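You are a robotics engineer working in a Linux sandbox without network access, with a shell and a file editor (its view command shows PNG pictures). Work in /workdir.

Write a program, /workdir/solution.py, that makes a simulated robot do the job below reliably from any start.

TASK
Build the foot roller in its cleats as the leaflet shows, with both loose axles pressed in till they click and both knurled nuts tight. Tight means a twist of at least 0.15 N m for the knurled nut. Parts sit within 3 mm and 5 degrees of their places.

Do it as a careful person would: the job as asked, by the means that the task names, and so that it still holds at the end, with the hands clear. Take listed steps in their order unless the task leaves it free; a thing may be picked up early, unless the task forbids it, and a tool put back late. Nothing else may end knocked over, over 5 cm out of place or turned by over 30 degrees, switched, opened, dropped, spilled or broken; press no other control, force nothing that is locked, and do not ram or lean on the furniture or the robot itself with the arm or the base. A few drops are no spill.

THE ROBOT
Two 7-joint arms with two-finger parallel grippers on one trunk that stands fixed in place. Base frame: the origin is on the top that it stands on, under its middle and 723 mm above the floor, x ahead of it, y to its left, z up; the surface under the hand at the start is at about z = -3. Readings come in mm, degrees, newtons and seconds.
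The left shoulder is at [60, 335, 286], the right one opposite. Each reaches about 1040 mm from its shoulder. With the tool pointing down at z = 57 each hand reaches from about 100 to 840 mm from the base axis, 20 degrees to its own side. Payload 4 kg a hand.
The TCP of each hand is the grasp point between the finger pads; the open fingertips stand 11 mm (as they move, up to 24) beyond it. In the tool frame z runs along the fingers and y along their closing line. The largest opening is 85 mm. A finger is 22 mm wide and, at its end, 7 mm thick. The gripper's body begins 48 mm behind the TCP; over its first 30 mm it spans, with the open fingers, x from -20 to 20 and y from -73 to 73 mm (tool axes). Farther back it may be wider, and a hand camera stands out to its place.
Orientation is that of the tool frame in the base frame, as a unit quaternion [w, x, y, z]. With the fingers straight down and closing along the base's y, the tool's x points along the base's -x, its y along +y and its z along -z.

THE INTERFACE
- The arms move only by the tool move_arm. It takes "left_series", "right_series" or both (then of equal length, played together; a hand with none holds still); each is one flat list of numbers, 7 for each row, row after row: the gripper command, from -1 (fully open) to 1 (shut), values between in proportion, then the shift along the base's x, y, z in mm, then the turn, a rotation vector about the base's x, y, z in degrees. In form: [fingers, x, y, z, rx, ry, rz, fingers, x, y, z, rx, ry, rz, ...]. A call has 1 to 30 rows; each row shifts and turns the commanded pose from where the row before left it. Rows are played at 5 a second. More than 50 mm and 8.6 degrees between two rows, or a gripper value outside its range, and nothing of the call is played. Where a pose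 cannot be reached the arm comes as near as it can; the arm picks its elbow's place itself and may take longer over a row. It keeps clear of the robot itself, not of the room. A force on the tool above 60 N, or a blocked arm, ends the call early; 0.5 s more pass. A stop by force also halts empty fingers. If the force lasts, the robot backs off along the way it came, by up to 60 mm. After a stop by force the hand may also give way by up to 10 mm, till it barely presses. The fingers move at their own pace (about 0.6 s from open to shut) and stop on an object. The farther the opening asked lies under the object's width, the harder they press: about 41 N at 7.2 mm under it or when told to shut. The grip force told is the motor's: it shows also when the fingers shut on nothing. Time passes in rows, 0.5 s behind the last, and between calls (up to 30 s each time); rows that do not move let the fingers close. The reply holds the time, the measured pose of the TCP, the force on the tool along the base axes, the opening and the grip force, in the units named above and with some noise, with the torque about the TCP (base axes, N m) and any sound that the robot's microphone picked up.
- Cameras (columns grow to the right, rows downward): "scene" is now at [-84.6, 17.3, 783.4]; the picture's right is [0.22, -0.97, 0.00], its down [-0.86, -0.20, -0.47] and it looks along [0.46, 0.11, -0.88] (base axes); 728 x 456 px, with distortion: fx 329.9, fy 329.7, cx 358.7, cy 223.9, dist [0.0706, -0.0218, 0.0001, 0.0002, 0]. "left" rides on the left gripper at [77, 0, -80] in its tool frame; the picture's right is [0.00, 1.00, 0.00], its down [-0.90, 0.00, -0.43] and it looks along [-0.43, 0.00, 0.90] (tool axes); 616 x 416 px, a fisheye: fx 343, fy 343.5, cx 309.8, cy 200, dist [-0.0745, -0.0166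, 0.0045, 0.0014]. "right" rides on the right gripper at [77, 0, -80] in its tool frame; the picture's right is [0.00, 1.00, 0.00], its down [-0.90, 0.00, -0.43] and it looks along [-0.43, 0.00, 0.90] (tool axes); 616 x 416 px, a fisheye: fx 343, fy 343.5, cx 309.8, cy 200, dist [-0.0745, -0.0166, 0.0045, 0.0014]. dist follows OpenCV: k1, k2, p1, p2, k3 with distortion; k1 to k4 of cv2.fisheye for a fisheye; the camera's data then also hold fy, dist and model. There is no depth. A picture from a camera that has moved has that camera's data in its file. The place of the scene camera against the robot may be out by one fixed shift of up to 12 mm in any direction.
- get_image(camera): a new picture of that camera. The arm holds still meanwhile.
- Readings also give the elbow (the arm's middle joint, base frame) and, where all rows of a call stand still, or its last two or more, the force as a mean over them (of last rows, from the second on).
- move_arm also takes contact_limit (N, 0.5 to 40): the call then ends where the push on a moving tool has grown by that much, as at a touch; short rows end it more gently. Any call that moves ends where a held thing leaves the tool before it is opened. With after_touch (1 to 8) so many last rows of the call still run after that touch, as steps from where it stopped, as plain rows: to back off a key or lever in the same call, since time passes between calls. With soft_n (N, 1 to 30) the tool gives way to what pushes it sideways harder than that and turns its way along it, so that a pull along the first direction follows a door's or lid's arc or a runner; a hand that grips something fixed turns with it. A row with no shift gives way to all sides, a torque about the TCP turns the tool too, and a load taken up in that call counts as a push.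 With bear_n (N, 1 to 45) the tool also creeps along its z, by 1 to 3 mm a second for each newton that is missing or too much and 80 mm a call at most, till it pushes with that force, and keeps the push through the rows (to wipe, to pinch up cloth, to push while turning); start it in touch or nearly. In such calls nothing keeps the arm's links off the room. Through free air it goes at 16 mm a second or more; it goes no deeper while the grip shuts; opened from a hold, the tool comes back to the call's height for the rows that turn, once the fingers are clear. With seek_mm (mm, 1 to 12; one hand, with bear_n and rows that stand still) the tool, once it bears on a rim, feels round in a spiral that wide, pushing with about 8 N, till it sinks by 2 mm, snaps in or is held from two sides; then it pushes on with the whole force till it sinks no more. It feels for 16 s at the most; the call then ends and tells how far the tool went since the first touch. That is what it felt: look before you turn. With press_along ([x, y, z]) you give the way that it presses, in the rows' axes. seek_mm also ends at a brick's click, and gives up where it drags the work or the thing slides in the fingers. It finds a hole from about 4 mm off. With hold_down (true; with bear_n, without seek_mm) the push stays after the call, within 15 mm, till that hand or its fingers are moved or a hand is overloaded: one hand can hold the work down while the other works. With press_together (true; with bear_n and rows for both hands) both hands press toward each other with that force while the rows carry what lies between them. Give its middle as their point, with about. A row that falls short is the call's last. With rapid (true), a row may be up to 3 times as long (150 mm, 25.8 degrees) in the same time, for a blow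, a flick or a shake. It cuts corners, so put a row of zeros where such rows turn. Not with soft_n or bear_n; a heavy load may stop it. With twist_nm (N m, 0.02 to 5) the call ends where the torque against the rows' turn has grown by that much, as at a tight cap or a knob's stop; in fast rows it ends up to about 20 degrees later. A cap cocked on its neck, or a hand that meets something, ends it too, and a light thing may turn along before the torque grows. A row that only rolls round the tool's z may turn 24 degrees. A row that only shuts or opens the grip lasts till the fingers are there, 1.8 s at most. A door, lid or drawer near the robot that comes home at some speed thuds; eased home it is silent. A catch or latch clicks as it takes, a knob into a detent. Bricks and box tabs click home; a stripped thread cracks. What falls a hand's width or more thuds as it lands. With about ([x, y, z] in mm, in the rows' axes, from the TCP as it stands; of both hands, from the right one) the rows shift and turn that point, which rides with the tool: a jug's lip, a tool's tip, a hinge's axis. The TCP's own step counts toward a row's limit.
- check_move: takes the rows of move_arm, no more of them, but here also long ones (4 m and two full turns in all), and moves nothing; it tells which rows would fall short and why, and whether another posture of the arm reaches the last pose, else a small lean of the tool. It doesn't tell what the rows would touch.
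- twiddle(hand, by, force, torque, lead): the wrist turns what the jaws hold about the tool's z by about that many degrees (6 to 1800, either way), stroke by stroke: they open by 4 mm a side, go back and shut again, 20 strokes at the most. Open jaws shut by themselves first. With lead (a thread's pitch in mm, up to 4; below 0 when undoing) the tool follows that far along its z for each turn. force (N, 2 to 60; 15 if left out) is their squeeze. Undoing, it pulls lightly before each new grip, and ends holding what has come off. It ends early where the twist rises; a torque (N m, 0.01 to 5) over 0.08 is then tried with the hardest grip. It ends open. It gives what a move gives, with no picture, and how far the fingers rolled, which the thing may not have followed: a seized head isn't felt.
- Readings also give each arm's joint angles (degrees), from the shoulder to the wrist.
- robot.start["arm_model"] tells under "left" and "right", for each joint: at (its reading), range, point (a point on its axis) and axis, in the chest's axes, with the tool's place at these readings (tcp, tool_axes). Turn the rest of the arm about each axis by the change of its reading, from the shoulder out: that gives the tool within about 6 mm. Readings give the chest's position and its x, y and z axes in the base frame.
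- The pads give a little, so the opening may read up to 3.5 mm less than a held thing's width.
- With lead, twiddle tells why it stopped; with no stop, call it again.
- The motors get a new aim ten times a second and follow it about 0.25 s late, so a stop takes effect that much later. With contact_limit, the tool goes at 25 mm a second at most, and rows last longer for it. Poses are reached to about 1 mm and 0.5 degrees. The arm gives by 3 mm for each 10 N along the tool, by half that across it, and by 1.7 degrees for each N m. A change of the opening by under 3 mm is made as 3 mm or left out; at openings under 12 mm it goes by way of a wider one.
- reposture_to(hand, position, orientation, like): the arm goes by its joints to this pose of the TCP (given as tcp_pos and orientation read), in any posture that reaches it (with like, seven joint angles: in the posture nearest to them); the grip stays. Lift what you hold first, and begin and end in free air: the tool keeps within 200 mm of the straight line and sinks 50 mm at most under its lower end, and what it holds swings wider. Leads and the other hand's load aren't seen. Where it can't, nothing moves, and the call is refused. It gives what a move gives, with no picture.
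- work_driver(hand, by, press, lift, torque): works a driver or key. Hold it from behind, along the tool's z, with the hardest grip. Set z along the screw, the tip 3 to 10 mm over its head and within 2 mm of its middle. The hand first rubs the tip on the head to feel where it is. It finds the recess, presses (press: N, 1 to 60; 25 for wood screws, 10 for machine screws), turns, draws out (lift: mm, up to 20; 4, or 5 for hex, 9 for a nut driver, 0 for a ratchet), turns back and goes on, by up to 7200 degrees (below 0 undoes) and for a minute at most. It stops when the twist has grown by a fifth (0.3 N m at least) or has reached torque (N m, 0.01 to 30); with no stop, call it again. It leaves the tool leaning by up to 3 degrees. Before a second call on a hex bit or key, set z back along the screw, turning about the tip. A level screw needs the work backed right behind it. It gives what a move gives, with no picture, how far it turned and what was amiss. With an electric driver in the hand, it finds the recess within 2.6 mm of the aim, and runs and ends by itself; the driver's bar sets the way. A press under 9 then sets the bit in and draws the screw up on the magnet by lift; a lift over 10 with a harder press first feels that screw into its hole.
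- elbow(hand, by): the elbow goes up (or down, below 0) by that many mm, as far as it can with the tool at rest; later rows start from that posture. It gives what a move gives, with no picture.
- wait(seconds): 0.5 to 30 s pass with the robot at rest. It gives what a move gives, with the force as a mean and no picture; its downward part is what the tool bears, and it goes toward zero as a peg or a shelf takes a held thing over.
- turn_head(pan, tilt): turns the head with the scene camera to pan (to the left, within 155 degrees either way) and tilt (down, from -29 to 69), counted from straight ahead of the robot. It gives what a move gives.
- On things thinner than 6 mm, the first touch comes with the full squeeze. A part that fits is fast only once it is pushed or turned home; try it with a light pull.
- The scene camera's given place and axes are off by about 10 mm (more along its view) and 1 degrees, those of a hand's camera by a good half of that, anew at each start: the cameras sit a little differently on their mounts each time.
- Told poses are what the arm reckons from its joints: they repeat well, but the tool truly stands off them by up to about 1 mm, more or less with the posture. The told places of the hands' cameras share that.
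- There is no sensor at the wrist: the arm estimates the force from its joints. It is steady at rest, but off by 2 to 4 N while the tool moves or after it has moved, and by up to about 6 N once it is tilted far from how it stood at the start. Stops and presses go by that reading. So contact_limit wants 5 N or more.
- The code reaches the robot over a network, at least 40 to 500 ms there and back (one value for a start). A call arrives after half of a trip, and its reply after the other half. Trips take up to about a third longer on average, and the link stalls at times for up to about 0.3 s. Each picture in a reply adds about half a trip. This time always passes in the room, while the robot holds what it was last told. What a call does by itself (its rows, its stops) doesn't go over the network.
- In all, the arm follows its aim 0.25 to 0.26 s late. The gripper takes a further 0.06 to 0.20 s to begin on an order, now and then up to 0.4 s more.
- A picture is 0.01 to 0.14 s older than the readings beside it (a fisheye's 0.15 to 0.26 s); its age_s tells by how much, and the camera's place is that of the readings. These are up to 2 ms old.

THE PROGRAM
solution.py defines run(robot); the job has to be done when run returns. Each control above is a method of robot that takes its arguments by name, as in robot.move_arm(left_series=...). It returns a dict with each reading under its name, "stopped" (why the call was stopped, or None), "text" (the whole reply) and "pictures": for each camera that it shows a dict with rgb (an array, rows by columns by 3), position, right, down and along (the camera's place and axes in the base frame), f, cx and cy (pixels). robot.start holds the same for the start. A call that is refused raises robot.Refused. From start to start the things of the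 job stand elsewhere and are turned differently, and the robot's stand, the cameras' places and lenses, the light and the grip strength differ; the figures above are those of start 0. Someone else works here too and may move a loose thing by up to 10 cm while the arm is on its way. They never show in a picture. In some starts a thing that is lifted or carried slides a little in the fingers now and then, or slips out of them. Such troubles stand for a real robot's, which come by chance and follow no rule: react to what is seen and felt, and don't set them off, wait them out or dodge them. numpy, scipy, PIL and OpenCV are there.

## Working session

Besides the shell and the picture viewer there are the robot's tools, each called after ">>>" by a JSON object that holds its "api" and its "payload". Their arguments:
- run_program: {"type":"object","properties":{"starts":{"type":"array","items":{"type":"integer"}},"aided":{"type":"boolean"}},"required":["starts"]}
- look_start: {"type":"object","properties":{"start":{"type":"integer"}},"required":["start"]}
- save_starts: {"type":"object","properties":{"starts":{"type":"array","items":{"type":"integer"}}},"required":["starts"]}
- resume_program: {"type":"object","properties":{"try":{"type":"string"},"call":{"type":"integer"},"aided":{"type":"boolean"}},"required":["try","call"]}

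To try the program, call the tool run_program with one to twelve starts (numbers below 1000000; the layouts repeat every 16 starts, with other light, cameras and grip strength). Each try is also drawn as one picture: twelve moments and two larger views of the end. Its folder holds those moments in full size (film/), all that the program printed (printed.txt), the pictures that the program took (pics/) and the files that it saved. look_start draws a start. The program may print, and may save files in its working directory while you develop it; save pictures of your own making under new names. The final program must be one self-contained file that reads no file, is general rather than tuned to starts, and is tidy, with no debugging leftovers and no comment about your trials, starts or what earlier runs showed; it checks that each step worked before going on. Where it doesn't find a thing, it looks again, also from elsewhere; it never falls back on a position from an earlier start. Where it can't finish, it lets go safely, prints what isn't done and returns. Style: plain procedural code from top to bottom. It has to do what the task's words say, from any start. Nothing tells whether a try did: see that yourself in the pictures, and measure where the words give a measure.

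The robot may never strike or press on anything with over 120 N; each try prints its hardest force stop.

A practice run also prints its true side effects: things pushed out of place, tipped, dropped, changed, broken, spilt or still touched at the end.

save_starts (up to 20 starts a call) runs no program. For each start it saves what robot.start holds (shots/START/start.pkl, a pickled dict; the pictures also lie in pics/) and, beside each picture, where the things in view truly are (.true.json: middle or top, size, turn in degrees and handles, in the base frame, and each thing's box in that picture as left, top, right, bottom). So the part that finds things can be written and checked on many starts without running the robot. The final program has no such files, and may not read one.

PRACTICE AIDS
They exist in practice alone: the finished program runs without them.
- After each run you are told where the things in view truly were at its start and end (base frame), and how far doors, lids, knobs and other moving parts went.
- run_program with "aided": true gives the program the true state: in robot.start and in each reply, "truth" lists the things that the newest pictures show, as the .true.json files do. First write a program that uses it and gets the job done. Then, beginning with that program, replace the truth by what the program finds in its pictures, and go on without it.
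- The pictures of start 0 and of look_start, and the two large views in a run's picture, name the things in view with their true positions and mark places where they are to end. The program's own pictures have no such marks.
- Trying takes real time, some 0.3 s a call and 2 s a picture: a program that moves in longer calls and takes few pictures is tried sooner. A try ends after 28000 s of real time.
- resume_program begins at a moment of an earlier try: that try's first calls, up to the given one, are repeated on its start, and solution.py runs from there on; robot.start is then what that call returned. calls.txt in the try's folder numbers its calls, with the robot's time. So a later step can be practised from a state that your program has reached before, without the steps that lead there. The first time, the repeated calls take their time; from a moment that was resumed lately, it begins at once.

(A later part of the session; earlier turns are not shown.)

```bash
cd /workdir && cat src/20_pictures.py src/40_mat.py src/45_calib.py src/55_survey.py
```

```text
# ------------------------------------------------------------------ pictures

def lens_radius(lens, angle):
    """How far from the picture's middle, in focal lengths, a ray at this angle lands."""
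    k = lens["dist"]
    if lens["model"] == "fisheye":
        t = np.minimum(angle, 1.5)
        return t * (1 + k[0] * t**2 + k[1] * t**4 + k[2] * t**6 + k[3] * t**8)
    t = np.tan(np.minimum(angle, 1.05))
    return t * (1 + k[0] * t**2 + k[1] * t**4 + k[4] * t**6)


def project(view, points):
    c = to_frame(view, points)
    off = np.hypot(c[..., 0], c[..., 1]) + 1e-9
    lens = view.lens
    gain = lens_radius(lens, np.arctan2(off, c[..., 2])) / off
    return np.stack([lens["cx"] + lens["f"] * gain * c[..., 0],
                     lens["cy"] + lens["fy"] * gain * c[..., 1]], axis=-1)


def rays(view, pixels):
    lens = view.lens
    flat = (np.asarray(pixels, float) - [lens["cx"], lens["cy"]]) / [lens["f"], lens["fy"]]
    table = np.linspace(0, 1.5, 1000)
    angle = np.interp(length(flat), lens_radius(lens, table), table)[..., None]
    return np.concatenate([unit(flat) * np.sin(angle), np.cos(angle)], axis=-1) @ view.axes.T


def on_level(view, pixels, z):
    """Where the rays of these pixels meet the level z."""
    ray = rays(view, pixels)
    return view.centre + ray * ((z - view.centre[2]) / ray[..., 2])[..., None]


def sample(image, pixels):
    """The image's values between its pixels; 0 outside it."""
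    return ndimage.map_coordinates(image, [pixels[..., 1], pixels[..., 0]], order=1)


def in_sight(view, pixels):
    """Which pixels of a hand camera's picture show the room, not the fingers or the lens's rim."""
    column, row = pixels[..., 0] - view.lens["cx"], pixels[..., 1] - view.lens["cy"]
    column, row = np.abs(column) / view.lens["f"], row / view.lens["fy"]
    rows, columns = view.red.shape
    inside = (pixels > 3).all(axis=-1) & (pixels < [columns - 4, rows - 12]).all(axis=-1)
    return inside & (np.hypot(column, row) < 0.93) & ((row < 0.11) | (column < view.opening / 300))


def make_view(picture):
    """A picture with its camera's pose and the measures of colour that the rest works on.

    Mat and table have about the same ratio of red to blue, in light and in shade; wood and
    brass have a far higher one. "warmth" is the logarithm of that ratio against the ground's,
    "tint" the red in excess of it, which blends evenly across a blurred edge.
    """
    rgb = cv2.GaussianBlur(picture["rgb"].astype(np.float32), (0, 0), 0.7) + 8
    red, green, blue = cv2.split(rgb)
    ratio = np.log(red / blue)
    counts, edges = np.histogram(ratio[green > 0.6 * np.median(green)], 100, (-1, 1))
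    ground = edges[np.argmax(ndimage.gaussian_filter1d(counts.astype(float), 3))] + 0.01
    axes = np.array([picture["right"], picture["down"], picture["along"]], float).T
    return Record(centre=np.array(picture["position"], float),
                  axes=Rotation.from_matrix(axes).as_matrix(),
                  lens={k: picture[k] for k in ("f", "fy", "cx", "cy", "dist", "model")},
                  red=red, green=green, warmth=ratio - np.float32(ground),
                  tint=red - blue * np.float32(np.exp(ground)),
                  greenness=np.log(green) - np.log(red * blue) / 2)


def largest_patch(mask):
    labels, count = ndimage.label(mask)
    if count == 0:
        return mask
    return labels == 1 + np.argmax(np.bincount(labels.ravel())[1:])


# ------------------------------------------------------------------ the mat and the cleats

def find_mat(view):
    """The green mat as a rectangle: x away from the robot, y along its length."""
    cells = grid(np.arange(90, 760, 3.0), np.arange(-750, 900, 3.0), 10)
    pixels = project(view, cells)
    bright = sample(view.green, pixels)
    lit = (bright > 0.4 * np.median(bright)) & (sample(view.warmth, pixels) < 0.25)
    green = ndimage.median_filter(sample(view.greenness, pixels), 5)
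    low, high = np.percentile(green[lit], [45, 92])
    labels, _ = ndimage.label(ndimage.binary_opening(lit & (green > (low + high) / 2), None, 3))
    sizes = np.bincount(labels.ravel(), labels.ravel() > 0)
    mask = sizes[labels] > 0.1 * sizes.max()
    if high - low < 0.06 or mask.sum() < 1000:
        return None
    centre, (span, depth), angle = cv2.minAreaRect(cells[mask][:, :2].astype(np.float32))
    if span < depth:
        span, depth, angle = depth, span, angle + 90
    if not (740 < span < 930 and 260 < depth < 390):
        return None
    yaw = wrap(angle + 90, 180)
    return Record(centre=np.array([*centre, 10.0]), axes=about_z(yaw), yaw=yaw,
                  half=np.array([depth, span]) / 2)


def find_cleats(view, mat):
    """The middle of the dark cheek that has a pale cleat along either side."""
    cells = from_frame(mat, grid(np.arange(-200, 200, 2.0), np.arange(-420, 420, 2.0), 14))
    pixels = project(view, cells)
    warm = np.clip(sample(view.warmth, pixels) / 0.3, 0, 1)
    green = sample(view.green, pixels)
    pale = np.clip(green / np.median(green), 0, 1.3)
    cheek = ndimage.uniform_filter(warm, (112, 15))
    middle = ndimage.uniform_filter(pale, (64, 15))
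    strip = ndimage.maximum_filter(ndimage.uniform_filter(warm * pale, (64, 3)), (1, 4))
    score = cheek**4 * (np.minimum(np.roll(strip, 14, 1), np.roll(strip, -14, 1)) - middle)
    row, column = np.unravel_index(np.argmax(score), score.shape)
    if score[row, column] < 0.04:
        return None
    along = largest_patch(ndimage.uniform_filter(warm, (3, 19))[:, column] > 0.65)
    return cells[along, column].mean(axis=0)


def steepest(view, image, starts, ends):
    """On each line between two points, the pixel where the image rises fastest, and by how much."""
    first, last = project(view, starts), project(view, ends)
    shares = np.linspace(0, 1, 41)
    pixels = first[:, None] + shares[None, :, None] * (last - first)[:, None]
    spacing = np.mean(length(last - first)) / 40
    rise_per_pixel = ndimage.gaussian_filter1d(sample(image, pixels), 0.6 / spacing, axis=1, order=1,
                                               mode="nearest") / spacing
    lines, best = np.arange(len(pixels)), np.argmax(rise_per_pixel, axis=1)
    return pixels[lines, best], rise_per_pixel[lines, best]


def hole_middle(view, centre, radius):
    """The pixel in the middle of a dark hole in a level face, or None if there is no round hole."""
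    spokes = ring(UP, 28)
    for reach in (3.0, 2.0, 2.0):
        rim, rises = steepest(view, view.red, centre + (radius - reach) * spokes,
                              centre + (radius + reach) * spokes)
        points = on_level(view, rim, centre[2])
        centre = centre + 2 * (points - centre).mean(axis=0)
    radii = length(points - centre)
    is_round = np.std(radii) < 0.4 and abs(np.mean(radii) - radius) < 1.2
    if is_round and np.percentile(rises, 10) > 1.5 and in_sight(view, rim).all():
        return project(view, centre)
    return None


def base_holes(view, middle):
    """The pixels of the near and the far hole of the cheek in the cleats, or None."""
    frame = Record(centre=middle, axes=job.mat.axes)
    cells = from_frame(frame, grid(np.arange(-75, 75.5), np.arange(-48, 48.5)))
    shade = np.log(sample(view.red, project(view, cells)) + 1)
    around = [ndimage.shift(shade, 9 * spoke[:2], order=0, mode="nearest") for spoke in ring(UP, 10)]
    score = np.min(around, axis=0) - ndimage.gaussian_filter(shade, 2.5)
    pair = ndimage.maximum_filter(score, 5)
    pair = np.minimum(pair[:-50], pair[50:])
    row, column = np.unravel_index(np.argmax(pair), pair.shape)
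    pixels = []
    for first in (row, row + 50):
        window = np.s_[max(first - 4, 0):first + 5, max(column - 4, 0):column + 5]
        pixels.append(hole_middle(view, cells[window].reshape(-1, 3)[np.argmax(score[window])], 5.9))
    return None if any(pixel is None for pixel in pixels) else np.array(pixels)


def fit_mount(sights, middle):
    """The camera's mount and the two holes that agree best with all sights (view, pixels)."""
    def misses(p):
        holes = p[[[6, 7, 10], [8, 9, 10]]]
        rows = [(project(remounted(view, p[:6]), holes) - pixels).ravel() for view, pixels in sights]
        return np.concatenate([p[:3] / 6, p[3:6] / 0.6, np.concatenate(rows) / 0.3])

    fit = least_squares(misses, [0] * 6 + [*middle[:2], *middle])
    fit = least_squares(misses, fit.x, loss="cauchy", f_scale=2)
    p = fit.x
    say("mount", p[:6], "holes", p[6:], "worst", 0.3 * np.abs(fit.fun[6:]).reshape(-1, 4).max(axis=1), "pitch", length(p[8:10] - p[6:8]), "yaw", heading(p[8:10] - p[6:8]))  # DEV
    return Record(mount=p[:6], near=p[[6, 7, 10]], far=p[[8, 9, 10]],
                  misses=0.3 * np.abs(fit.fun[6:]).reshape(-1, 4).max(axis=1),
                  doubt=np.sqrt(np.diag(np.linalg.inv(fit.jac.T @ fit.jac)))[:3].max())


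def measure_mat(views):
    """Sets the mat's four edges where the hand cameras see them."""
    mat = job.mat
    limits = np.array([-mat.half, mat.half])
    for axis, end in ((0, 0), (0, 1), (1, 0), (1, 1)):
        line = np.zeros((40, 3))
        line[:, axis], line[:, 1 - axis] = limits[end, axis], np.linspace(*0.8 * limits[:, 1 - axis], 40)
        line, out, found = from_frame(mat, line), (2 * end - 1) * mat.axes[:, axis], []
        for view in views:
            points = line[in_sight(view, project(view, line + 40 * out))
                          & in_sight(view, project(view, line - 40 * out))]
            if len(points) and (view.centre - line[0]) @ out < 30:
                for reach in (40, 6):
                    pixels, _ = steepest(view, cv2.GaussianBlur(view.greenness, (0, 0), 1.5),
                                         points + reach * out, points - reach * out)
                    points = on_level(view, pixels, mat.centre[2])
                found += list(to_frame(mat, points)[:, axis])
        if found:
            limits[end, axis] = np.median(found)
    mat.centre, mat.half = from_frame(mat, [*limits.mean(axis=0), 0]), (limits[1] - limits[0]) / 2


def leaflet_space(mat, margin):
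    """The room that the leaflet takes, leaning back behind the middle of the mat."""
    return box(from_frame(mat, [mat.half[0] + 205, 0, 62]), mat.axes @ about_y(30),
               np.array([110, 215, 160]) + margin)




# ------------------------------------------------------------------ getting to know the workplace

def find_workplace():
    """Finds the mat and the cleats roughly, with the head's camera. Returns the cleats' middle."""
    view = make_view(job.now["pictures"]["scene"])
    for pan in (15, 0, 30, -15, 15):
        job.mat = find_mat(view)
        cleats = None if job.mat is None else find_cleats(view, job.mat)
        if cleats is not None:
            job.table = job.mat.centre[2] - MAT_THICKNESS
            job.leaflet = leaflet_space(job.mat, 15)
            job.fixed = [box(job.mat.centre, job.mat.axes, [*job.mat.half, 160])]
            return cleats
        note(job.robot.turn_head(pan=pan, tilt=60))
        view = look("scene")
    raise Trouble("the mat with the cleats is not to be seen")


def view_of_cleats(hand, cleats, turn, pitch, place):
    """A picture of the cleats with the hand so turned and its camera at about this place."""
    yaw = heading(cleats - shoulder(hand)) + 180 + turn
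    return look_from(hand, [camera_pose(cleats + about_z(yaw) @ (np.array(place) * [near, near, 1] + up * UP),
                                        yaw, pitch * near)
                            for near in (1, 0.7, 0.4, 0) for up in (0, 25, 50, 90)])


def view_from_above(hand, spot, height=380):
    """A picture down on the ground from about over this spot."""
    away = unit((spot - shoulder(hand)) * [1, 1, 0])
    return look_from(hand, [camera_pose(spot + aside * away + (height + up) * UP, job.mat.yaw + 180, pitch)
                            for aside in (0, 50, -50, 100, -100, 160, -160) for up in (0, -40, 40)
                            for pitch in (-12, 0, 12)])


def views_of_half(hand, shift=0):
    """Pictures of the hand's half of the mat and of the table round it."""
    job.opening[hand] = FULL_OPENING
    spots = [(130, 70), (-40, 70), (-40, 240), (130, 240), (150, 410), (0, 430)]
    views = [view_from_above(hand, from_frame(job.mat, [x + shift, SIDE[hand] * (y + abs(shift)), 0]))
             for x, y in spots]
    return [view for view in views if view is not None]


def calibrate(hand, cleats):
    """Finds the hand camera's mount, and the base cheek as this arm has it, from the two holes.

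    Returns the pictures of this hand's half of the table, which serve for both.
    """
    _DEV.tag = "cal"  # DEV
    stands = [(90, 0, (-30, 150, 255)), (90, 25, (-110, -130, 230)), (90, -20, (-130, 0, 280)),
              (-90, -20, (-130, 0, 280)), (-90, 25, (-110, 130, 230)), (-90, 0, (-30, -150, 255))]
    views = [view_of_cleats(hand, cleats, *stand) for stand in stands[::-SIDE[hand]]]
    _DEV.tag = "survey"  # DEV
    half = views_of_half(hand)
    for turn in (0, 50, -50, None):
        sights = [(view, base_holes(view, cleats)) for view in views + half if view is not None]
        sights = [sight for sight in sights if sight[1] is not None]
        fit = fit_mount(sights, cleats) if len(sights) >= 4 else None
        if fit is not None: say("   doubt", fit.doubt, [s[0].n for s in sights])  # DEV
        if fit is not None and np.sum(fit.misses < 1) >= 5 and fit.doubt < (2 if turn is None else 1.4):
            break
        if turn is None:
            raise Trouble(f"the {hand} camera does not find the holes of the base cheek")
        views += [view_of_cleats(hand, cleats, turn, pitch, place) for _, pitch, place in stands[:3]]
    job.mount[hand] = fit.mount
    job.top[hand] = Record(centre=(fit.near + fit.far) / 2, axes=about_z(heading(fit.far - fit.near)),
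                           scale=length(fit.far - fit.near) / (ROW[2] - ROW[1]))
    return half


def agree_on_height(views):
    """Shifts both cameras along their tools till they see the base cheek at the same height."""
    level = np.mean([job.top[hand].centre[2] for hand in SIDE])
    for hand in SIDE:
        view = next(view for view in views if view.camera == hand)
        job.mount[hand][:3] += (job.top[hand].centre[2] - level) * view.tool.axes[:, 2] @ view.axes
        job.top[hand].centre[2] = level
    return [remounted(view, job.mount[view.camera]) for view in views]


def learn_workplace():
    """Finds the cleats, the mat and all loose parts."""
    cleats = find_workplace()
    views = agree_on_height(calibrate("left", cleats) + calibrate("right", cleats))
    left, right = job.top["left"], job.top["right"]
    job.scale = (left.scale + right.scale) / 2
    thickness = SIZES["cheek"][2] * job.scale
    job.base = make_part("cheek", (left.centre + right.centre - thickness * UP) / 2,
                         left.axes[:, 0] + right.axes[:, 0])
    mat = job.mat
    mat.centre = np.array([*(mat.centre + job.base.centre - cleats)[:2], job.base.centre[2] - thickness / 2])
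    mat.axes, mat.yaw = job.base.axes, heading(job.base.axes[:, 0])
    job.table = mat.centre[2] - MAT_THICKNESS * job.scale
    measure_mat(views)
    job.leaflet = leaflet_space(mat, 3)
    job.fixed = [box(job.base.centre, job.base.axes, job.base.half + [10, 10, 0])]
    job.fixed += [post(from_frame(job.base, [x * job.scale, 0, thickness / 2]), 6, STUD_HEIGHT * job.scale)
                  for x in ROW[[0, 3]]]
    say("scale", job.scale, "mat", mat.centre, mat.half, "left-right", left.centre - right.centre)  # DEV
    job.parts = find_parts(views, mat.centre, mat.half + 200)


def survey(shift):
    """Finds all loose parts anew, from places that are shifted against the first ones."""
    _DEV.tag = "survey%d" % _DEV.calls  # DEV
    hands = sorted(SIDE, key=job.parked.get)
    views = views_of_half(hands[0], shift) + views_of_half(hands[1], shift)
    job.parts = find_parts(views, job.mat.centre, job.mat.half + 200)
```

```bash
cd /workdir && cat src/50_parts.py
```

```text
# ------------------------------------------------------------------ finding the parts

def make_part(kind, centre, axis=UP):
    """A part of this job's size. The axis points to its top; for a cheek it runs along its length."""
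    size = np.array(SIZES[kind]) * job.scale
    part = (box(centre, about_z(heading(axis)), size / 2) if kind == "cheek"
            else cylinder(centre, unit(axis), size[0] / 2, size[1]))
    part.kind = kind
    return part


def tilt_of(part):
    """How far the part's bore is from upright."""
    return np.degrees(np.arccos(min(abs(part.axes[2, 2]), 1)))


def outline(view, solid):
    """Points round the solid's outline as the view has it, and the way out from each."""
    if len(solid.half) == 2:
        narrower, shorter = TAPERS.get(solid.kind, (0, 0))
        local = np.vstack([radius * ring(UP, 30) + end * half * UP for end in (-1, 1)
                           for radius, half in (solid.half - [narrower, 0], solid.half - [0, shorter])])
    else:
        local = solid.half * [(x, y, z) for x in (-1, 1) for y in (-1, 1) for z in (-1, 1)]
    corners = from_frame(solid, local)
    sight, toward = unit(solid.centre - view.centre), corners - view.centre
    flat = toward @ np.column_stack(across(sight)) / (toward @ sight)[:, None]
    loop = corners[cv2.convexHull(flat.astype(np.float32), returnPoints=False).ravel()]
    sides = np.roll(loop, -1, axis=0) - loop
    ends = np.cumsum(length(sides))
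    at = np.arange(0.5, ends[-1], np.sqrt(ends[-1]) / 4.5)
    side = np.searchsorted(ends, at)
    points = loop[side] + sides[side] - unit(sides[side]) * (ends[side] - at)[:, None]
    out = unit(np.cross(sides[side], points - view.centre))
    return points, out * np.sign(np.sum(out * (points - solid.centre), axis=1))[:, None]


def bore_rims(view, part):
    """Points round the mouths of the part's bores that face the view, and the way in from each."""
    normal = part.axes[:, 2] * np.sign(part.axes[:, 2] @ (view.centre - part.centre))
    places = ROW * job.scale if part.kind == "cheek" else [0.0]
    spokes = np.tile(ring(normal, 20), (len(places), 1))
    mouths = part.centre + part.half[-1] * normal + np.outer(np.repeat(places, 20), part.axes[:, 0])
    points = mouths + BORES[part.kind] / 2 * job.scale * spokes
    inward = unit(np.cross(np.cross(normal, spokes), points - view.centre))
    facing = unit(view.centre - mouths) @ normal > 0.5
    return points[facing], (inward * -np.sign(np.sum(inward * spokes, axis=1))[:, None])[facing]


def edges(view, points, ways, reach, onto_ground):
    """How far along each way the wood or brass ends; NaN where no such edge is seen."""
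    steps = np.arange(-reach - 3, reach + 3, 0.25)
    pixels = project(view, points[:, None] + steps[:, None] * ways[:, None])
    per_pixel = 1 / np.mean(length(pixels[:, 1] - pixels[:, 0]))
    fall = -ndimage.gaussian_filter1d(sample(view.tint, pixels), 0.7 * per_pixel, axis=1, order=1)
    fall *= per_pixel * (np.abs(steps) <= reach) * in_sight(view, pixels)
    if onto_ground:
        warmth = sample(view.warmth, pixels)
        inner, outer = (np.roll(warmth, int(round(by * per_pixel)), axis=1) for by in (2, -2.5))
        fall *= (inner > outer + 0.12) & (outer < 0.1 + 0.12 * inner)
    offsets = np.where(fall.max(axis=1) > 1.5, steps[np.argmax(fall, axis=1)], np.nan)
    return offsets, in_sight(view, pixels[:, len(steps) // 2])


def fit_part(part, views, reaches=(5, 3, 2, 2), play=(20, 20, 20, 30, 30, 30)):
    """The part moved onto its edges in the views, by about play (shift, turn) at the most.

    The result's "match" is the share of its edges in sight that the pictures bear out.
    """
    fitted = Record(**vars(part))
    give = np.array([*play[:3], *np.radians(play[3:]), 0.5])
    total = np.zeros(7)
    fitted.match = 0.0
    for reach in reaches:
        rows, offsets = [], []
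        for view in views:
            traces = [(*outline(view, fitted), True)]
            if part.kind in BORES and reach <= 3:
                traces.append((*bore_rims(view, fitted), False))
            for points, ways, onto_ground in traces:
                if len(points):
                    found, seen = edges(view, points, ways, reach, onto_ground)
                    offsets.append(found[seen])
                    rows.append(np.column_stack([ways, np.cross(points - fitted.centre, ways),
                                                 np.ones(len(ways))])[seen])
        rows, offsets = np.vstack(rows), np.concatenate(offsets)
        expected, found = len(offsets), ~np.isnan(offsets)
        if found.sum() < 12:
            fitted.match = 0.0
            break
        rows, offsets, step = rows[found], offsets[found], np.zeros(7)
        for tolerance in reach * np.array([1, 0.5, 0.3]):
            weighted = rows.T / (1 + ((offsets - rows @ step) / tolerance) ** 2)
            step = np.linalg.solve(weighted @ rows + np.diag(give**-2), weighted @ offsets - total / give**2)
        total[:6] += step[:6]
        fitted.centre = fitted.centre + step[:3]
        fitted.axes = turn_matrix(np.degrees(step[3:6])) @ fitted.axes
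        fitted.match = np.sum(np.abs(offsets - rows @ step) < 0.7) / expected * (abs(step[6]) < 1.2)
        fitted.grow = step[6]  # DEV
    return fitted


def ground_level(points):
    """The height of the mat, or else the table, under the points."""
    on_mat = (np.abs(to_frame(job.mat, points)[..., :2]) < job.mat.half).all(axis=-1)
    return np.where(on_mat, job.mat.centre[2], job.table)


def occupied(views, cells, heights):
    """Which cells look like wood or brass, at these heights, in nearly all views that show them."""
    seen, warm = np.zeros((2, *cells.shape[:-1]))
    for height in heights:
        points = cells + height * UP
        for view in views:
            pixels = project(view, points)
            shown = in_sight(view, pixels) & (unit(view.centre - points)[..., 2] > 0.6)
            seen += shown
            warm[shown] += sample(view.warmth, pixels[shown]) > 0.16
    return (warm >= 2 * len(heights)) & (warm > 0.79 * seen) & (distance(job.leaflet, cells) > 0)


def views_of(views, point, count=5):
    """The nearest views that show the point with some room round it."""
    near = point + 22 * ring(UP, 6)
    showing = [view for view in views if in_sight(view, project(view, near)).all()]
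    return sorted(showing, key=lambda view: length(view.centre - point))[:count]


def hue(views, point):
    """How yellow (above 0) or red the thing at the point is, against the bare table."""
    hues = []
    for view in views:
        spokes = ring(unit(point - view.centre), 12)
        own = project(view, point + np.vstack([5 * spokes, 9 * spokes]))
        near = point + np.vstack([radius * ring(UP, 16) for radius in (35, 50)])
        bare = sample(view.warmth, project(view, near)) < 0.15
        if bare.any():
            ground = sample(view.greenness, project(view, near)) - 0.12 * (ground_level(near) > job.table)
            hues.append(np.median((sample(view.greenness, own) - np.median(ground[bare]))
                                  / np.maximum(sample(view.warmth, own), 0.2)))
    return np.median(hues) if hues else 0.0


def standing(kind, point):
    """A part that stands upright on the ground at this point."""
    part = make_part(kind, point)
    part.centre = np.array([*point[:2], ground_level(point) + part.half[-1]])
    return part


def round_part_at(views, point):
    """The roller or nut that best explains the views at this place, however it lies."""
    views = views_of(views, point)
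    if len(views) < 2:
        return None
    kinds = ["fluted"] if hue(views, point) < 0.04 else ["grooved", "nut"]
    tried = []
    for kind in kinds:
        for level in set(ground_level(point + 10 * ring(UP, 8))):
            part = make_part(kind, point)
            part.centre = np.array([*point[:2], level + part.half[1]])
            tried.append(fit_part(part, views, (8, 5, 3, 2), UPRIGHT))
    upright = max(tried, key=lambda part: part.match)
    if upright.match > 0.68:
        return upright
    for kind in kinds:
        for axis in [*unit(1.5 * UP + ring(UP, 4) @ job.mat.axes.T), *ring(UP, 8)[:4] @ job.mat.axes.T]:
            part = make_part(kind, standing(kind, point).centre, axis)
            part = fit_part(part, views, (8, 6, 5, 4, 3, 2))
            tried += [part] if tilt_of(part) > 10 and part.match > upright.match + 0.06 else []
    return max(tried, key=lambda part: part.match)


def flip(part):
    part.axes = part.axes @ about_y(180)


def hole_at_top(views, nut):
    """Whether the end that is taken for the nut's top is the one that is dark in the middle."""
    votes = []
    for view in views_of(views, nut.centre, 8):
        facing = unit(view.centre - nut.centre) @ nut.axes[:, 2]
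        normal = nut.axes[:, 2] * np.sign(facing)
        face = nut.centre + nut.half[1] * normal
        if unit(view.centre - face) @ normal > 0.4:
            middle, rim = (sample(view.green, project(view, face + radius * ring(normal, 12)))
                           for radius in (2.2, 8))
            shade = np.percentile(middle, 25) / np.median(rim)
            votes.append(facing * np.clip((0.8 - shade) / 0.15, -1, 2))
    nut.votes = np.array(votes)  # DEV
    return sum(votes) > 0.4


def width_at(view, axle, along):
    """How wide the axle looks at this distance from its middle; NaN where it is out of sight."""
    aside = unit(np.cross(axle.axes[:, 2], view.centre - axle.centre))
    frame = Record(centre=axle.centre, axes=np.column_stack([axle.axes[:, 2], aside, UP]))
    pixels = project(view, from_frame(frame, grid(along + np.arange(-1.5, 2), np.arange(-10, 10.1, 0.25))))
    profile = sample(view.tint, pixels).mean(axis=0)
    wood = profile > (profile.max() + min(profile[[0, -1]])) / 2
    return 0.25 * wood.sum() if in_sight(view, pixels).all() else np.nan


def blunt_at_top(views, axle):
    """Whether the end that is taken for the axle's top is the blunt one, not the tapered one."""
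    end = axle.half[1] - 3
    votes = [width_at(view, axle, end) - width_at(view, axle, -end) for view in views_of(views, axle.centre)]
    axle.votes = np.array(votes)  # DEV
    return np.nansum(np.clip(votes, -1, 1)) > 0


def long_part_in(views, cells, mask, kind):
    """The cheek, or an axle, that lies flat within the mask; or None."""
    span, breadth = np.sort(SIZES[kind])[::-1][:2] * job.scale
    offsets = grid(np.arange(-120, 121, CELL), np.arange(-120, 121, CELL))
    best = (0.6, None, None)
    for yaw in range(0, 180, 3):
        along, aside = np.abs(offsets @ about_z(yaw)).transpose(2, 0, 1)[:2]
        inside = (along < span / 2) & (aside < breadth / 2 - 1)
        beside = (along < span / 2 + 14) & (aside < breadth / 2 + 14) & ~inside
        shape = (inside / inside.sum() - 0.4 * beside / beside.sum()).astype(np.float32)
        score = cv2.filter2D(mask.astype(np.float32), -1, shape, borderType=cv2.BORDER_CONSTANT)
        if score.max() > best[0]:
            best = (score.max(), cells[score > score.max() - 1e-4][0], yaw + job.mat.yaw)
    _, centre, yaw = best
    if centre is None or len(views_of(views, centre)) < 2:
        return None
    part = fit_part(make_part(kind, centre, about_z(yaw)[:, 0]), views_of(views, centre), (8, 6, 4, 3, 2))
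    return part if part.match > 0.35 else None


def peaks(cells, mask, least):
    """The middles of the mask's round patches that are at least so far from its border."""
    depth = ndimage.gaussian_filter(ndimage.distance_transform_edt(mask), 1) * CELL
    found = []
    while depth.max() > least and len(found) < 40:
        found.append(cells.reshape(-1, 3)[np.argmax(depth)])
        depth[length(cells[..., :2] - found[-1][:2]) < depth.max() + 11] = 0
    return found


def clear_of(solids, cells, margin):
    mask = np.ones(cells.shape[:-1], bool)
    for solid in solids:
        mask &= distance(solid, cells) > margin
    return mask


def standing_axles(views, cells):
    """The axles that stand in their sockets. A socket is noted as a fixed thing."""
    axles = []
    mask = occupied(views, cells, (40, 65, 90, 115)) & (distance(job.base, cells) > 15)
    for point in peaks(cells, mask, 2.2):
        near = views_of(views, point + 70 * UP)
        if len(near) >= 2:
            axle = fit_part(standing("axle", point), near, (5, 3, 2), UPRIGHT)
            if axle.match > 0.27 and clear_of(axles, axle.centre, 15):
                axles.append(axle)
                foot = axle.centre - axle.half[1] * UP
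                if clear_of(job.sockets, foot, 3):
                    job.sockets.append(post(foot, 16.5 * job.scale, 25))
    return axles


def find_parts(views, middle, half):
    """All loose parts within a rectangle that is set square to the mat."""
    cells = from_frame(Record(centre=middle, axes=job.mat.axes),
                       grid(np.arange(-half[0], half[0], CELL), np.arange(-half[1], half[1], CELL)))
    cells[..., 2] = ground_level(cells)
    parts = standing_axles(views, cells)
    mask = ndimage.binary_closing(occupied(views, cells, [7]), iterations=4)
    cells += 7 * UP
    mask &= clear_of(job.fixed + job.sockets, cells, 4)
    for kind in ("cheek", "axle"):
        part = long_part_in(views, cells, mask, kind)
        if part is not None:
            parts.append(part)
            mask &= distance(part, cells) > 4
    for point in peaks(cells, mask, 6.5):
        part = round_part_at(views, point)
        if part is not None and part.match <= 0.33: say("   poor", part.kind, part.centre, "match", part.match, "grow", part.grow, "tilt", tilt_of(part))  # DEV
        if part is not None and part.match > 0.33 and clear_of(parts + job.fixed, part.centre, 6):
            part.hue = hue(views_of(views, point), point)  # DEV
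            parts.append(part)
    for part in parts:
        if ((part.kind == "nut" and hole_at_top(views, part))
                or (part.kind == "axle" and tilt_of(part) > 8 and blunt_at_top(views, part))):
            flip(part)
    for part in parts: say("   seen", part.kind, part.centre, "match", part.match, "grow", part.grow, "hue", getattr(part, "hue", ""), "tilt", tilt_of(part), part.axes[:, 2] if part.kind in ONE_WAY_UP else "", getattr(part, "votes", ""))  # DEV
    return parts
```

```bash
cd /workdir && cat dev/devtools.py dev/ed.py dev/lab.py dev/t_axle.py; cat dev/l.sh dev/brief.sh dev/show.sh; ls; ls dev; ls -d */ | head -50
```

```text
import pickle, time, os, json  # DEV
_DEV = Record(n=0, calls=0, t=time.time(), conf={}, done=0)  # DEV
class Counted:  # DEV
    def __init__(self, robot): self._r = robot  # DEV
    def __getattr__(self, name):  # DEV
        f = getattr(self._r, name)  # DEV
        if name in ("start", "Refused"): return f  # DEV
        def call(**k):  # DEV
            r = f(**k); _DEV.calls += 1; _DEV.truth = r.get("truth")  # DEV
            h = k.get("hand") or ("left" if "left_series" in k else "right")  # DEV
            print(_DEV.calls, r.get("clock"), "real", round(time.time() - _DEV.t), name, {a: b for a, b in k.items() if not isinstance(b, list)}, h, *[r.get(h + x) for x in ("_tcp_pos", "_wrist_force", "_torque", "_grip_width", "_joint angles")], r.get("stopped"), file=open("trace.txt", "a"))  # DEV
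            return r  # DEV
        return call  # DEV
def state(): return {k: x for k, x in vars(job).items() if k not in ("robot", "now", "views")}  # DEV
def log(r):  # DEV
    extra = {k: v for k, v in r.items() if not k.startswith(("left_", "right_", "chest", "head", "stopped in")) and "joints allow" not in k and k not in ("text", "clock", "pictures", "truth") and v}  # DEV
    if extra: say("      !", {k: v.split("; the commanded")[0].replace("the force on the tool changed by as much as was asked", "touch") if isinstance(v, str) else v for k, v in extra.items()})  # DEV
def keep(v):  # DEV
    _DEV.n += 1; v.n = _DEV.n  # DEV
    pickle.dump({k: x for k, x in vars(v).items() if k in ("centre", "axes", "camera", "opening", "tool", "n")} | {"tag": getattr(_DEV, "tag", ""), "clock": job.now["clock"], "truth": _DEV.truth, "job": state()}, open(f"v{_DEV.n:03d}.pkl", "wb"))  # DEV
def say(*a):  # DEV
    with np.printoptions(precision=2, suppress=True, linewidth=200): print(f"[{job.now['clock']:.0f} c{_DEV.calls} v{_DEV.n}]", *[round(float(x), 2) if isinstance(x, (float, np.floating)) else x for x in a], file=open('log.txt', 'a'))  # DEV
def full(hand, home):  # DEV
    say("   at", tool(hand).centre - home.centre, "F", job.now[hand + "_wrist_force"], "T", job.now[hand + "_torque"], "w", width(hand), "g", job.now[hand + "_finger_force"], "j7", joints_of(hand)[6])  # DEV
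    print(_DEV.calls, job.now["text"], file=open("texts.txt", "a"))  # DEV
def checkpoint(name):  # DEV
    pickle.dump(state(), open(f"c{_DEV.calls}.pkl", "wb"))  # DEV
    if name == "step":  # DEV
        say("STEP", 19 - len(job.steps), job.steps[0].kind, job.steps[0].place, job.steps[0].level, "real", round(time.time() - _DEV.t))  # DEV
        _DEV.done += 1  # DEV
        if _DEV.done >= _DEV.conf.get("steps", 99): del job.steps[1:]  # DEV
def resumed():  # DEV
    _DEV.conf = conf = _CONF; job.failed = []  # DEV
    if job.now["clock"] < 1: return False  # DEV
    saved = pickle.load(open("/workdir/runs/" + conf["state"], "rb")); _DEV.calls = conf.get("call") or int(conf["state"].split("/c")[-1][:-4])  # DEV
    vars(job).update(saved.get("job", saved)); note(job.robot.wait(seconds=0.5))  # DEV
    if conf.get("exec"): exec(open("/workdir/dev/" + conf["exec"]).read(), globals())  # DEV
    return True  # DEV
import re
def sub(f, a, b):
    f='/workdir/src/'+f+'.py'; s=open(f).read(); assert s.count(a)==1,(f,a,s.count(a)); open(f,'w').write(s.replace(a,b))
def func(f, name, new):
    f='/workdir/src/'+f+'.py'; s=open(f).read(); m=re.search(r'^def '+name+r'\(.*?(?=^\n\n|\Z)', s, re.S|re.M); assert m,(f,name)
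    open(f,'w').write(s[:m.start()]+new.lstrip('\n')+s[m.end():] if new else s[:m.start()]+s[m.end()+2:])
# offline access to the program's functions and to recorded tries
import glob, json, pickle, sys, os, time
for f in sorted(glob.glob('/workdir/src/*.py')): exec(compile(open(f).read(), f, 'exec'))
np.set_printoptions(precision=2, suppress=True, linewidth=200)
_DEV=Record(n=0)
def say(*a): print(*[round(float(x), 2) if isinstance(x, (float, np.floating)) else x for x in a])
def rdir(run): return glob.glob(f'/workdir/runs/{run}')[0]
def metas(run): return [pickle.load(open(f,'rb')) for f in sorted(glob.glob(rdir(run)+'/v*.pkl'))]
def load(run, n, state=False, mount=True):
    d=rdir(run); pics=[p for p in sorted(glob.glob(d+'/pics/*.png'),key=lambda p:int(os.path.basename(p).split('_')[0]))][-len(glob.glob(d+'/v*.pkl')):]
    m=pickle.load(open(f'{d}/v{n:03d}.pkl','rb')); p=json.load(open(pics[n-1][:-3]+'json')); p['rgb']=cv2.imread(pics[n-1])[:,:,::-1]
    v=make_view(p); v.rgb=p['rgb']
    for k in ('camera','opening','tool','n','tag'): setattr(v,k,m.get(k))
    if state: vars(job).update(m['job'])
    return remounted(v,job.mount[v.camera]) if mount and v.camera in getattr(job,'mount',{}) else v
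def tagged(run, tag, cam=None, **k): return [load(run,m['n'],**k) for m in metas(run) if m['tag']==tag and cam in (None,m['camera'])]
def truth(start):
    seen={}
    if not os.path.exists(f'/workdir/shots/{start}'): start%=16
    for c in ('scene','left','right'):
        for t in json.load(open(f'/workdir/shots/{start}/pics/000_{c}.true.json'))['things']: seen[(t['name'],tuple(t['centre']))]=t
    return list(seen.values())
def crop(v, P, half=50, size=250, marks=(), img=None):
    c=project(v,P) if len(P)==3 else np.array(P,float); k=size/(2*half)
    M=np.array([[k,0,size/2-k*c[0]],[0,k,size/2-k*c[1]]]); im=cv2.warpAffine(np.ascontiguousarray(v.rgb if img is None else img),M,(size,size),flags=cv2.INTER_CUBIC)
    for pts,col in marks:
        pts=np.asarray(pts)
        if not pts.size: continue
        pts=project(v,pts) if pts.shape[-1]==3 else pts
        for q in pts.reshape(-1,2): cv2.circle(im,tuple(int(round(x*8)) for x in M@[*q,1]),7,col,-1,cv2.LINE_AA,3)
    cv2.putText(im,str(getattr(v,'n','')),(2,12),0,0.45,(255,255,0),1)
    return im
def sheet(ims, cols, name='a'):
    h=max(i.shape[0] for i in ims); w=max(i.shape[1] for i in ims); M=np.zeros((h*((len(ims)+cols-1)//cols),w*cols,3),np.uint8)
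    for k,i in enumerate(ims): M[k//cols*h:k//cols*h+i.shape[0],k%cols*w:k%cols*w+i.shape[1]]=i
    cv2.imwrite(f'/workdir/v/{name}.png',M[:,:,::-1])
def plane(v,o,a,b,ra,rb,res,step=10):
    B,A=np.meshgrid(np.arange(rb[0],rb[1],res),np.arange(ra[0],ra[1],res),indexing='ij')
    uv=project(v,np.array(o,float)+A[...,None]*np.array(a)+B[...,None]*np.array(b)).astype(np.float32)
    im=cv2.remap(np.ascontiguousarray(v.rgb),uv[...,0],uv[...,1],cv2.INTER_CUBIC); g=im.copy()
    for t in range(-2000,2000,step):
        c=(255,0,0) if t==0 else (0,255,255); x=int(round((t-ra[0])/res)); y=int(round((t-rb[0])/res))
        cv2.line(g,(x,0),(x,5000),c,1); cv2.line(g,(0,y),(5000,y),c,1)
    return cv2.addWeighted(im,0.65,g,0.35,0)
def side(v,o,ra,rb,res,step=10): return plane(v,o,unit(np.cross(UP,v.centre-np.array(o))),-UP,ra,rb,res,step)
RUNS=[os.path.basename(d) for d in sorted(glob.glob('/workdir/runs/018*')+glob.glob('/workdir/runs/020*'),key=lambda d:int(d.split('start')[1]))]
def first_state(run,k=0):
    f=sorted(glob.glob(rdir(run)+'/c*.pkl'),key=lambda f:int(f.split('/c')[-1][:-4]))[k]
    vars(job).clear(); vars(job).update(pickle.load(open(f,'rb'))); job.failed=[]
    job.now={h+'_joint angles':[12-SIDE[h]*job.mat.yaw,-3,0,55,0,70,0] for h in SIDE}
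    for p in job.parts:
        if getattr(p,'opens',None) is not None and p.kind=='nut' and p.opens@p.axes[:,2]>0: flip(p)
exec(open('/workdir/dev/lab.py').read())
load('017_start1',72,state=True); job.failed=[]
job.now={'left_joint angles':[12,-3,0,55,0,70,0],'right_joint angles':[12,-3,0,55,0,70,0]}
p=[p for p in job.parts if p.kind=='axle'][0]
if p.axes[0,2]<0: flip(p)
def show(r):
    if r is None: return None
    g,l=r; return g.hand,round(heading(g.pose.axes[:,0])),round(angle_between(g.pose.axes[:,0],UP)-90),round(g.then),g.offset.round(),float(round(g.room,1)),l.pose.centre.round(),round(heading(l.pose.axes[:,0]))
t=time.time(); r=plan_shift(p,['left','right']); print(show(r),time.time()-t)
rng=np.random.default_rng(0); others=[q for q in job.parts if q is not p]; n=0
from collections import Counter
for kind in ('axle','nut','grooved'):
  C=Counter(); n=0; T=0
  while n<30:
    c=from_frame(job.mat,[*(rng.uniform(-1,1,2)*(job.mat.half+[-70,-70] if kind=='axle' else job.mat.half+[100,170])),0]); q=make_part(kind,c,about_z(rng.uniform(0,360))[:,0]); q.centre[2]=ground_level(c)+q.half[0]+.01
    if kind=='nut': q=standing('nut',c); flip(q)
    if gap(part_balls(q),obstacles())<-0.1: continue
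    job.parts=others+[q]; n+=1; t=time.time(); r=plan_shift(q,['left','right']); T=max(T,time.time()-t); job.parts=others
    k=None if r is None else tilt_of(carried(r[1].pose,in_hand(r[0].pose,q)))<8; C[k]+=1
    if r is None: print(kind,c.round(),round(heading(q.axes[:,2])))
  print(kind,C,T)
#!/bin/bash
# l.sh run from-pattern count [grep -v pattern]
cd /workdir; awk -v p="$2" '$0~p{f=1} f' runs/$1/log.txt | grep -vE "${4:- seen }" | grep -v "hand): touch'}" | sed -E "s/ +/ /g; s/\[ /[/g; s/ \]/]/g; s/, / /g; s/ T \[[^]]*\]//; s/ j7 .*//; s/ real [0-9]+//; s/; the commanded.*//; s/ 'stopped[^']*hand\)': '[^']*'//; s/ grow [-0-9.]+//; s/^\[[0-9]+ /[/" | cut -c1-150 | head -$3
#!/bin/bash
# brief.sh [run prefix] : the notable lines of the last call's tries
cd /workdir; date; n=${1:-$(ls runs | tail -1 | cut -c1-3)}
for d in runs/$n*; do echo "== $d: seen $(awk '/STEP/{exit} / seen /{printf "%s\n",$5}' $d/log.txt | sort | uniq -c | tr -s ' \n' ' ')"
grep -E "TROUBLE|DONE|refused|poor|slid|! " $d/log.txt | grep -vE "hand\): touch'\}|'heard': 'snap'\}" | sed -E 's/ +/ /g; s/\[ /[/g; s/ \]/]/g' | cut -c1-190 | head -${2:-14}; done
#!/bin/bash
# show.sh [grep -v pattern] : the last try's log
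cd /workdir; date; d=$(ls -d runs/* | tail -1); echo $d; grep -v "${1:-zzzz}" $d/log.txt | sed -E 's/ +/ /g; s/\[ /[/g; s/ \]/]/g' | cut -c1-200
__pycache__
dev
lst.py
pics
runs
shots
solution.py
src
start0
v
base0.py
brief.sh
build.sh
conf.json
devtools.py
drops.py
ed.py
geo.py
kin0.py
l.sh
lab.py
mont.py
names.py
nuts.py
run_collect.py
seen.py
show.sh
slides.py
src_019
t_axle.py
tw.py
x1.py
x2.py
__pycache__/
dev/
pics/
runs/
shots/
src/
start0/
v/
```

```bash
cd /workdir && ls runs | tail -20; ls runs/020_start11 | grep -v pkl | head; cat dev/t_axle.py | wc -l; cat dev/seen.py dev/nuts.py dev/tw.py
```

```text
016_start0
017_start1
017_start2
018_start1
018_start2
018_start3
018_start4
019_start2
020_start10
020_start11
020_start12
020_start13
020_start14
020_start15
020_start16
020_start5
020_start6
020_start7
020_start8
020_start9
calls.txt
film
film.png
log.txt
pics
printed.txt
solution.py
texts.txt
trace.txt
21
# compares the logged surveys with the truth
exec(open('/workdir/dev/lab.py').read()); import re
from collections import defaultdict
H=defaultdict(list); n=0
for d in sorted(sum((glob.glob('runs/'+a+'*') for a in sys.argv[1:]),[])):
    r=os.path.basename(d); S=defaultdict(list)
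    for l in open(d+'/log.txt').read().split('does not take')[0].split('fluted does not go')[0].split('\n'):
        m=re.search(r'v(\d+)\] +(seen|poor) (\w+) \[(.*?)\] match (\S+) grow (\S+)(?: hue (\S*))? tilt (\S+)',l)
        if m: S[int(m[1])].append(Record(ok=m[2]=='seen',kind=m[3],c=np.array(m[4].split(),float),match=float(m[5]),hue=float(m[7] or 'nan'),tilt=float(m[8])))
    for v,P in S.items():
        m=pickle.load(open(f'{d}/v{v:03d}.pkl','rb')); base=pickle.load(open(sorted(glob.glob(d+'/c*.pkl'))[0],'rb'))['base']; n+=1; out=[]
        for t in m['truth']:
            k=[w for w in t['name'].split() if w in SIZES]; b=to_frame(base,t['centre'])
            if not k or (abs(b[1])<5 and abs(b[0])<90): continue
            k=k[0]; p=min(P,key=lambda p:length(p.c-t['centre'])); e=length(p.c-t['centre'])
            if e<10 and p.ok: H[k].append(p.hue)
            if e>4 or p.kind!=k or not p.ok: out.append(f"{k}@{b.round()} tilt {t['tilt']}: "+(f'{p.kind} e={e:.0f} m={p.match} hue={p.hue} tilt={p.tilt:.0f}' if e<25 else 'missed'))
        if out: print(r[4:],v,'; '.join(out))
print(n,'surveys'); 
for k in ('fluted','grooved'): print(k,np.percentile(H[k],[0,1,5,50,95,99,100]))
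import glob,re,sys
for d in sorted(glob.glob('runs/'+sys.argv[1]+'*')):
    L=open(d+'/log.txt').read().split('\n'); out=None; p=False
    for i,l in enumerate(L):
        if 'STEP 17' in l or 'STEP 18' in l: p=True; print(); print(d[5:],l.split()[4],end=': ')
        if not p: continue
        if 'hover' in l: print(l.split()[4][0].upper(),end=' ')
        if ' held ' in l: print('g'+l.split()[-1].split('.')[0],end=' ')
        if ' at [' in l and 'stroke' not in L[i-1]: print('h'+re.search(r'at \[(.*?)\]',l)[1].split()[2],end=' ')
        if 'stroke' in l:
            a=float(l.split('stroke')[1].split()[0]); print('.' if a==288 else f'({a:.0f}@{l.split("stroke")[1].split()[1]})',end='')
        if 'twist' in l and 'twist' not in L[i+1]: n=0; 
        if 'borne' in l:
            k=1
            while 'twist' in L[i-k]: k+=1
            print(f'[n{k-1} b{l.split()[-1]}]',end='')
        if 'TROUBLE' in l: print(' T:'+l.split('TROUBLE')[1][:22],end=' ')
        if 'does not take' in l: p=False
import re,sys,numpy as np
exec(open('/workdir/dev/lab.py').read())
def trace(run):
    T={}
    for l in open(f'/workdir/runs/{run}/trace.txt'):
        m=re.match(r'(\d+) (\S+) real \d+ (\w+) (\{.*?\}) (left|right) (\[.*?\]) (\[.*?\]) (\[.*?\]) (\S+) (\[.*?\]) (.*)',l)
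        if m: T[int(m[1])]=Record(t=float(m[2]),name=m[3],opt=m[4],hand=m[5],p=np.array(eval(m[6])),F=np.array(eval(m[7])),T=np.array(eval(m[8])),w=float(m[9]),q=np.array(eval(m[10])),stop=m[11])
    return T
def series(run,last=5):
    T=trace(run); L=open(f'/workdir/runs/{run}/log.txt').read().split('TROUBLE the nut does not')[0].split('\n'); out=[]
    for i,l in enumerate(L):
        if 'borne' in l:
            c=int(re.search(r' c(\d+)',l)[1]); k=1
            while 'twist' in L[i-k]: k+=1
            R=[T[j] for j in range(c-k-1,c+1)]; y=[heading(arm_pose(r.hand,r.q).axes[:,0]) for r in R]
            out.append(f"{run[4:]} c{c} j3={R[0].q[2]:.0f} T "+' '.join(f'{100*r.T[2]:.0f}' for r in R)+' | yaw '+' '.join(f'{wrap(y[0]-a):.1f}' for a in y[1::3]+y[-2:])+f' | w {R[1].w} {R[-2].w}')
    print('\n'.join(out[-last:]))
if __name__=='__main__':
    for a in sys.argv[1:]: series(*[(a.split(':')[0]),int(a.split(':')[1])])
```

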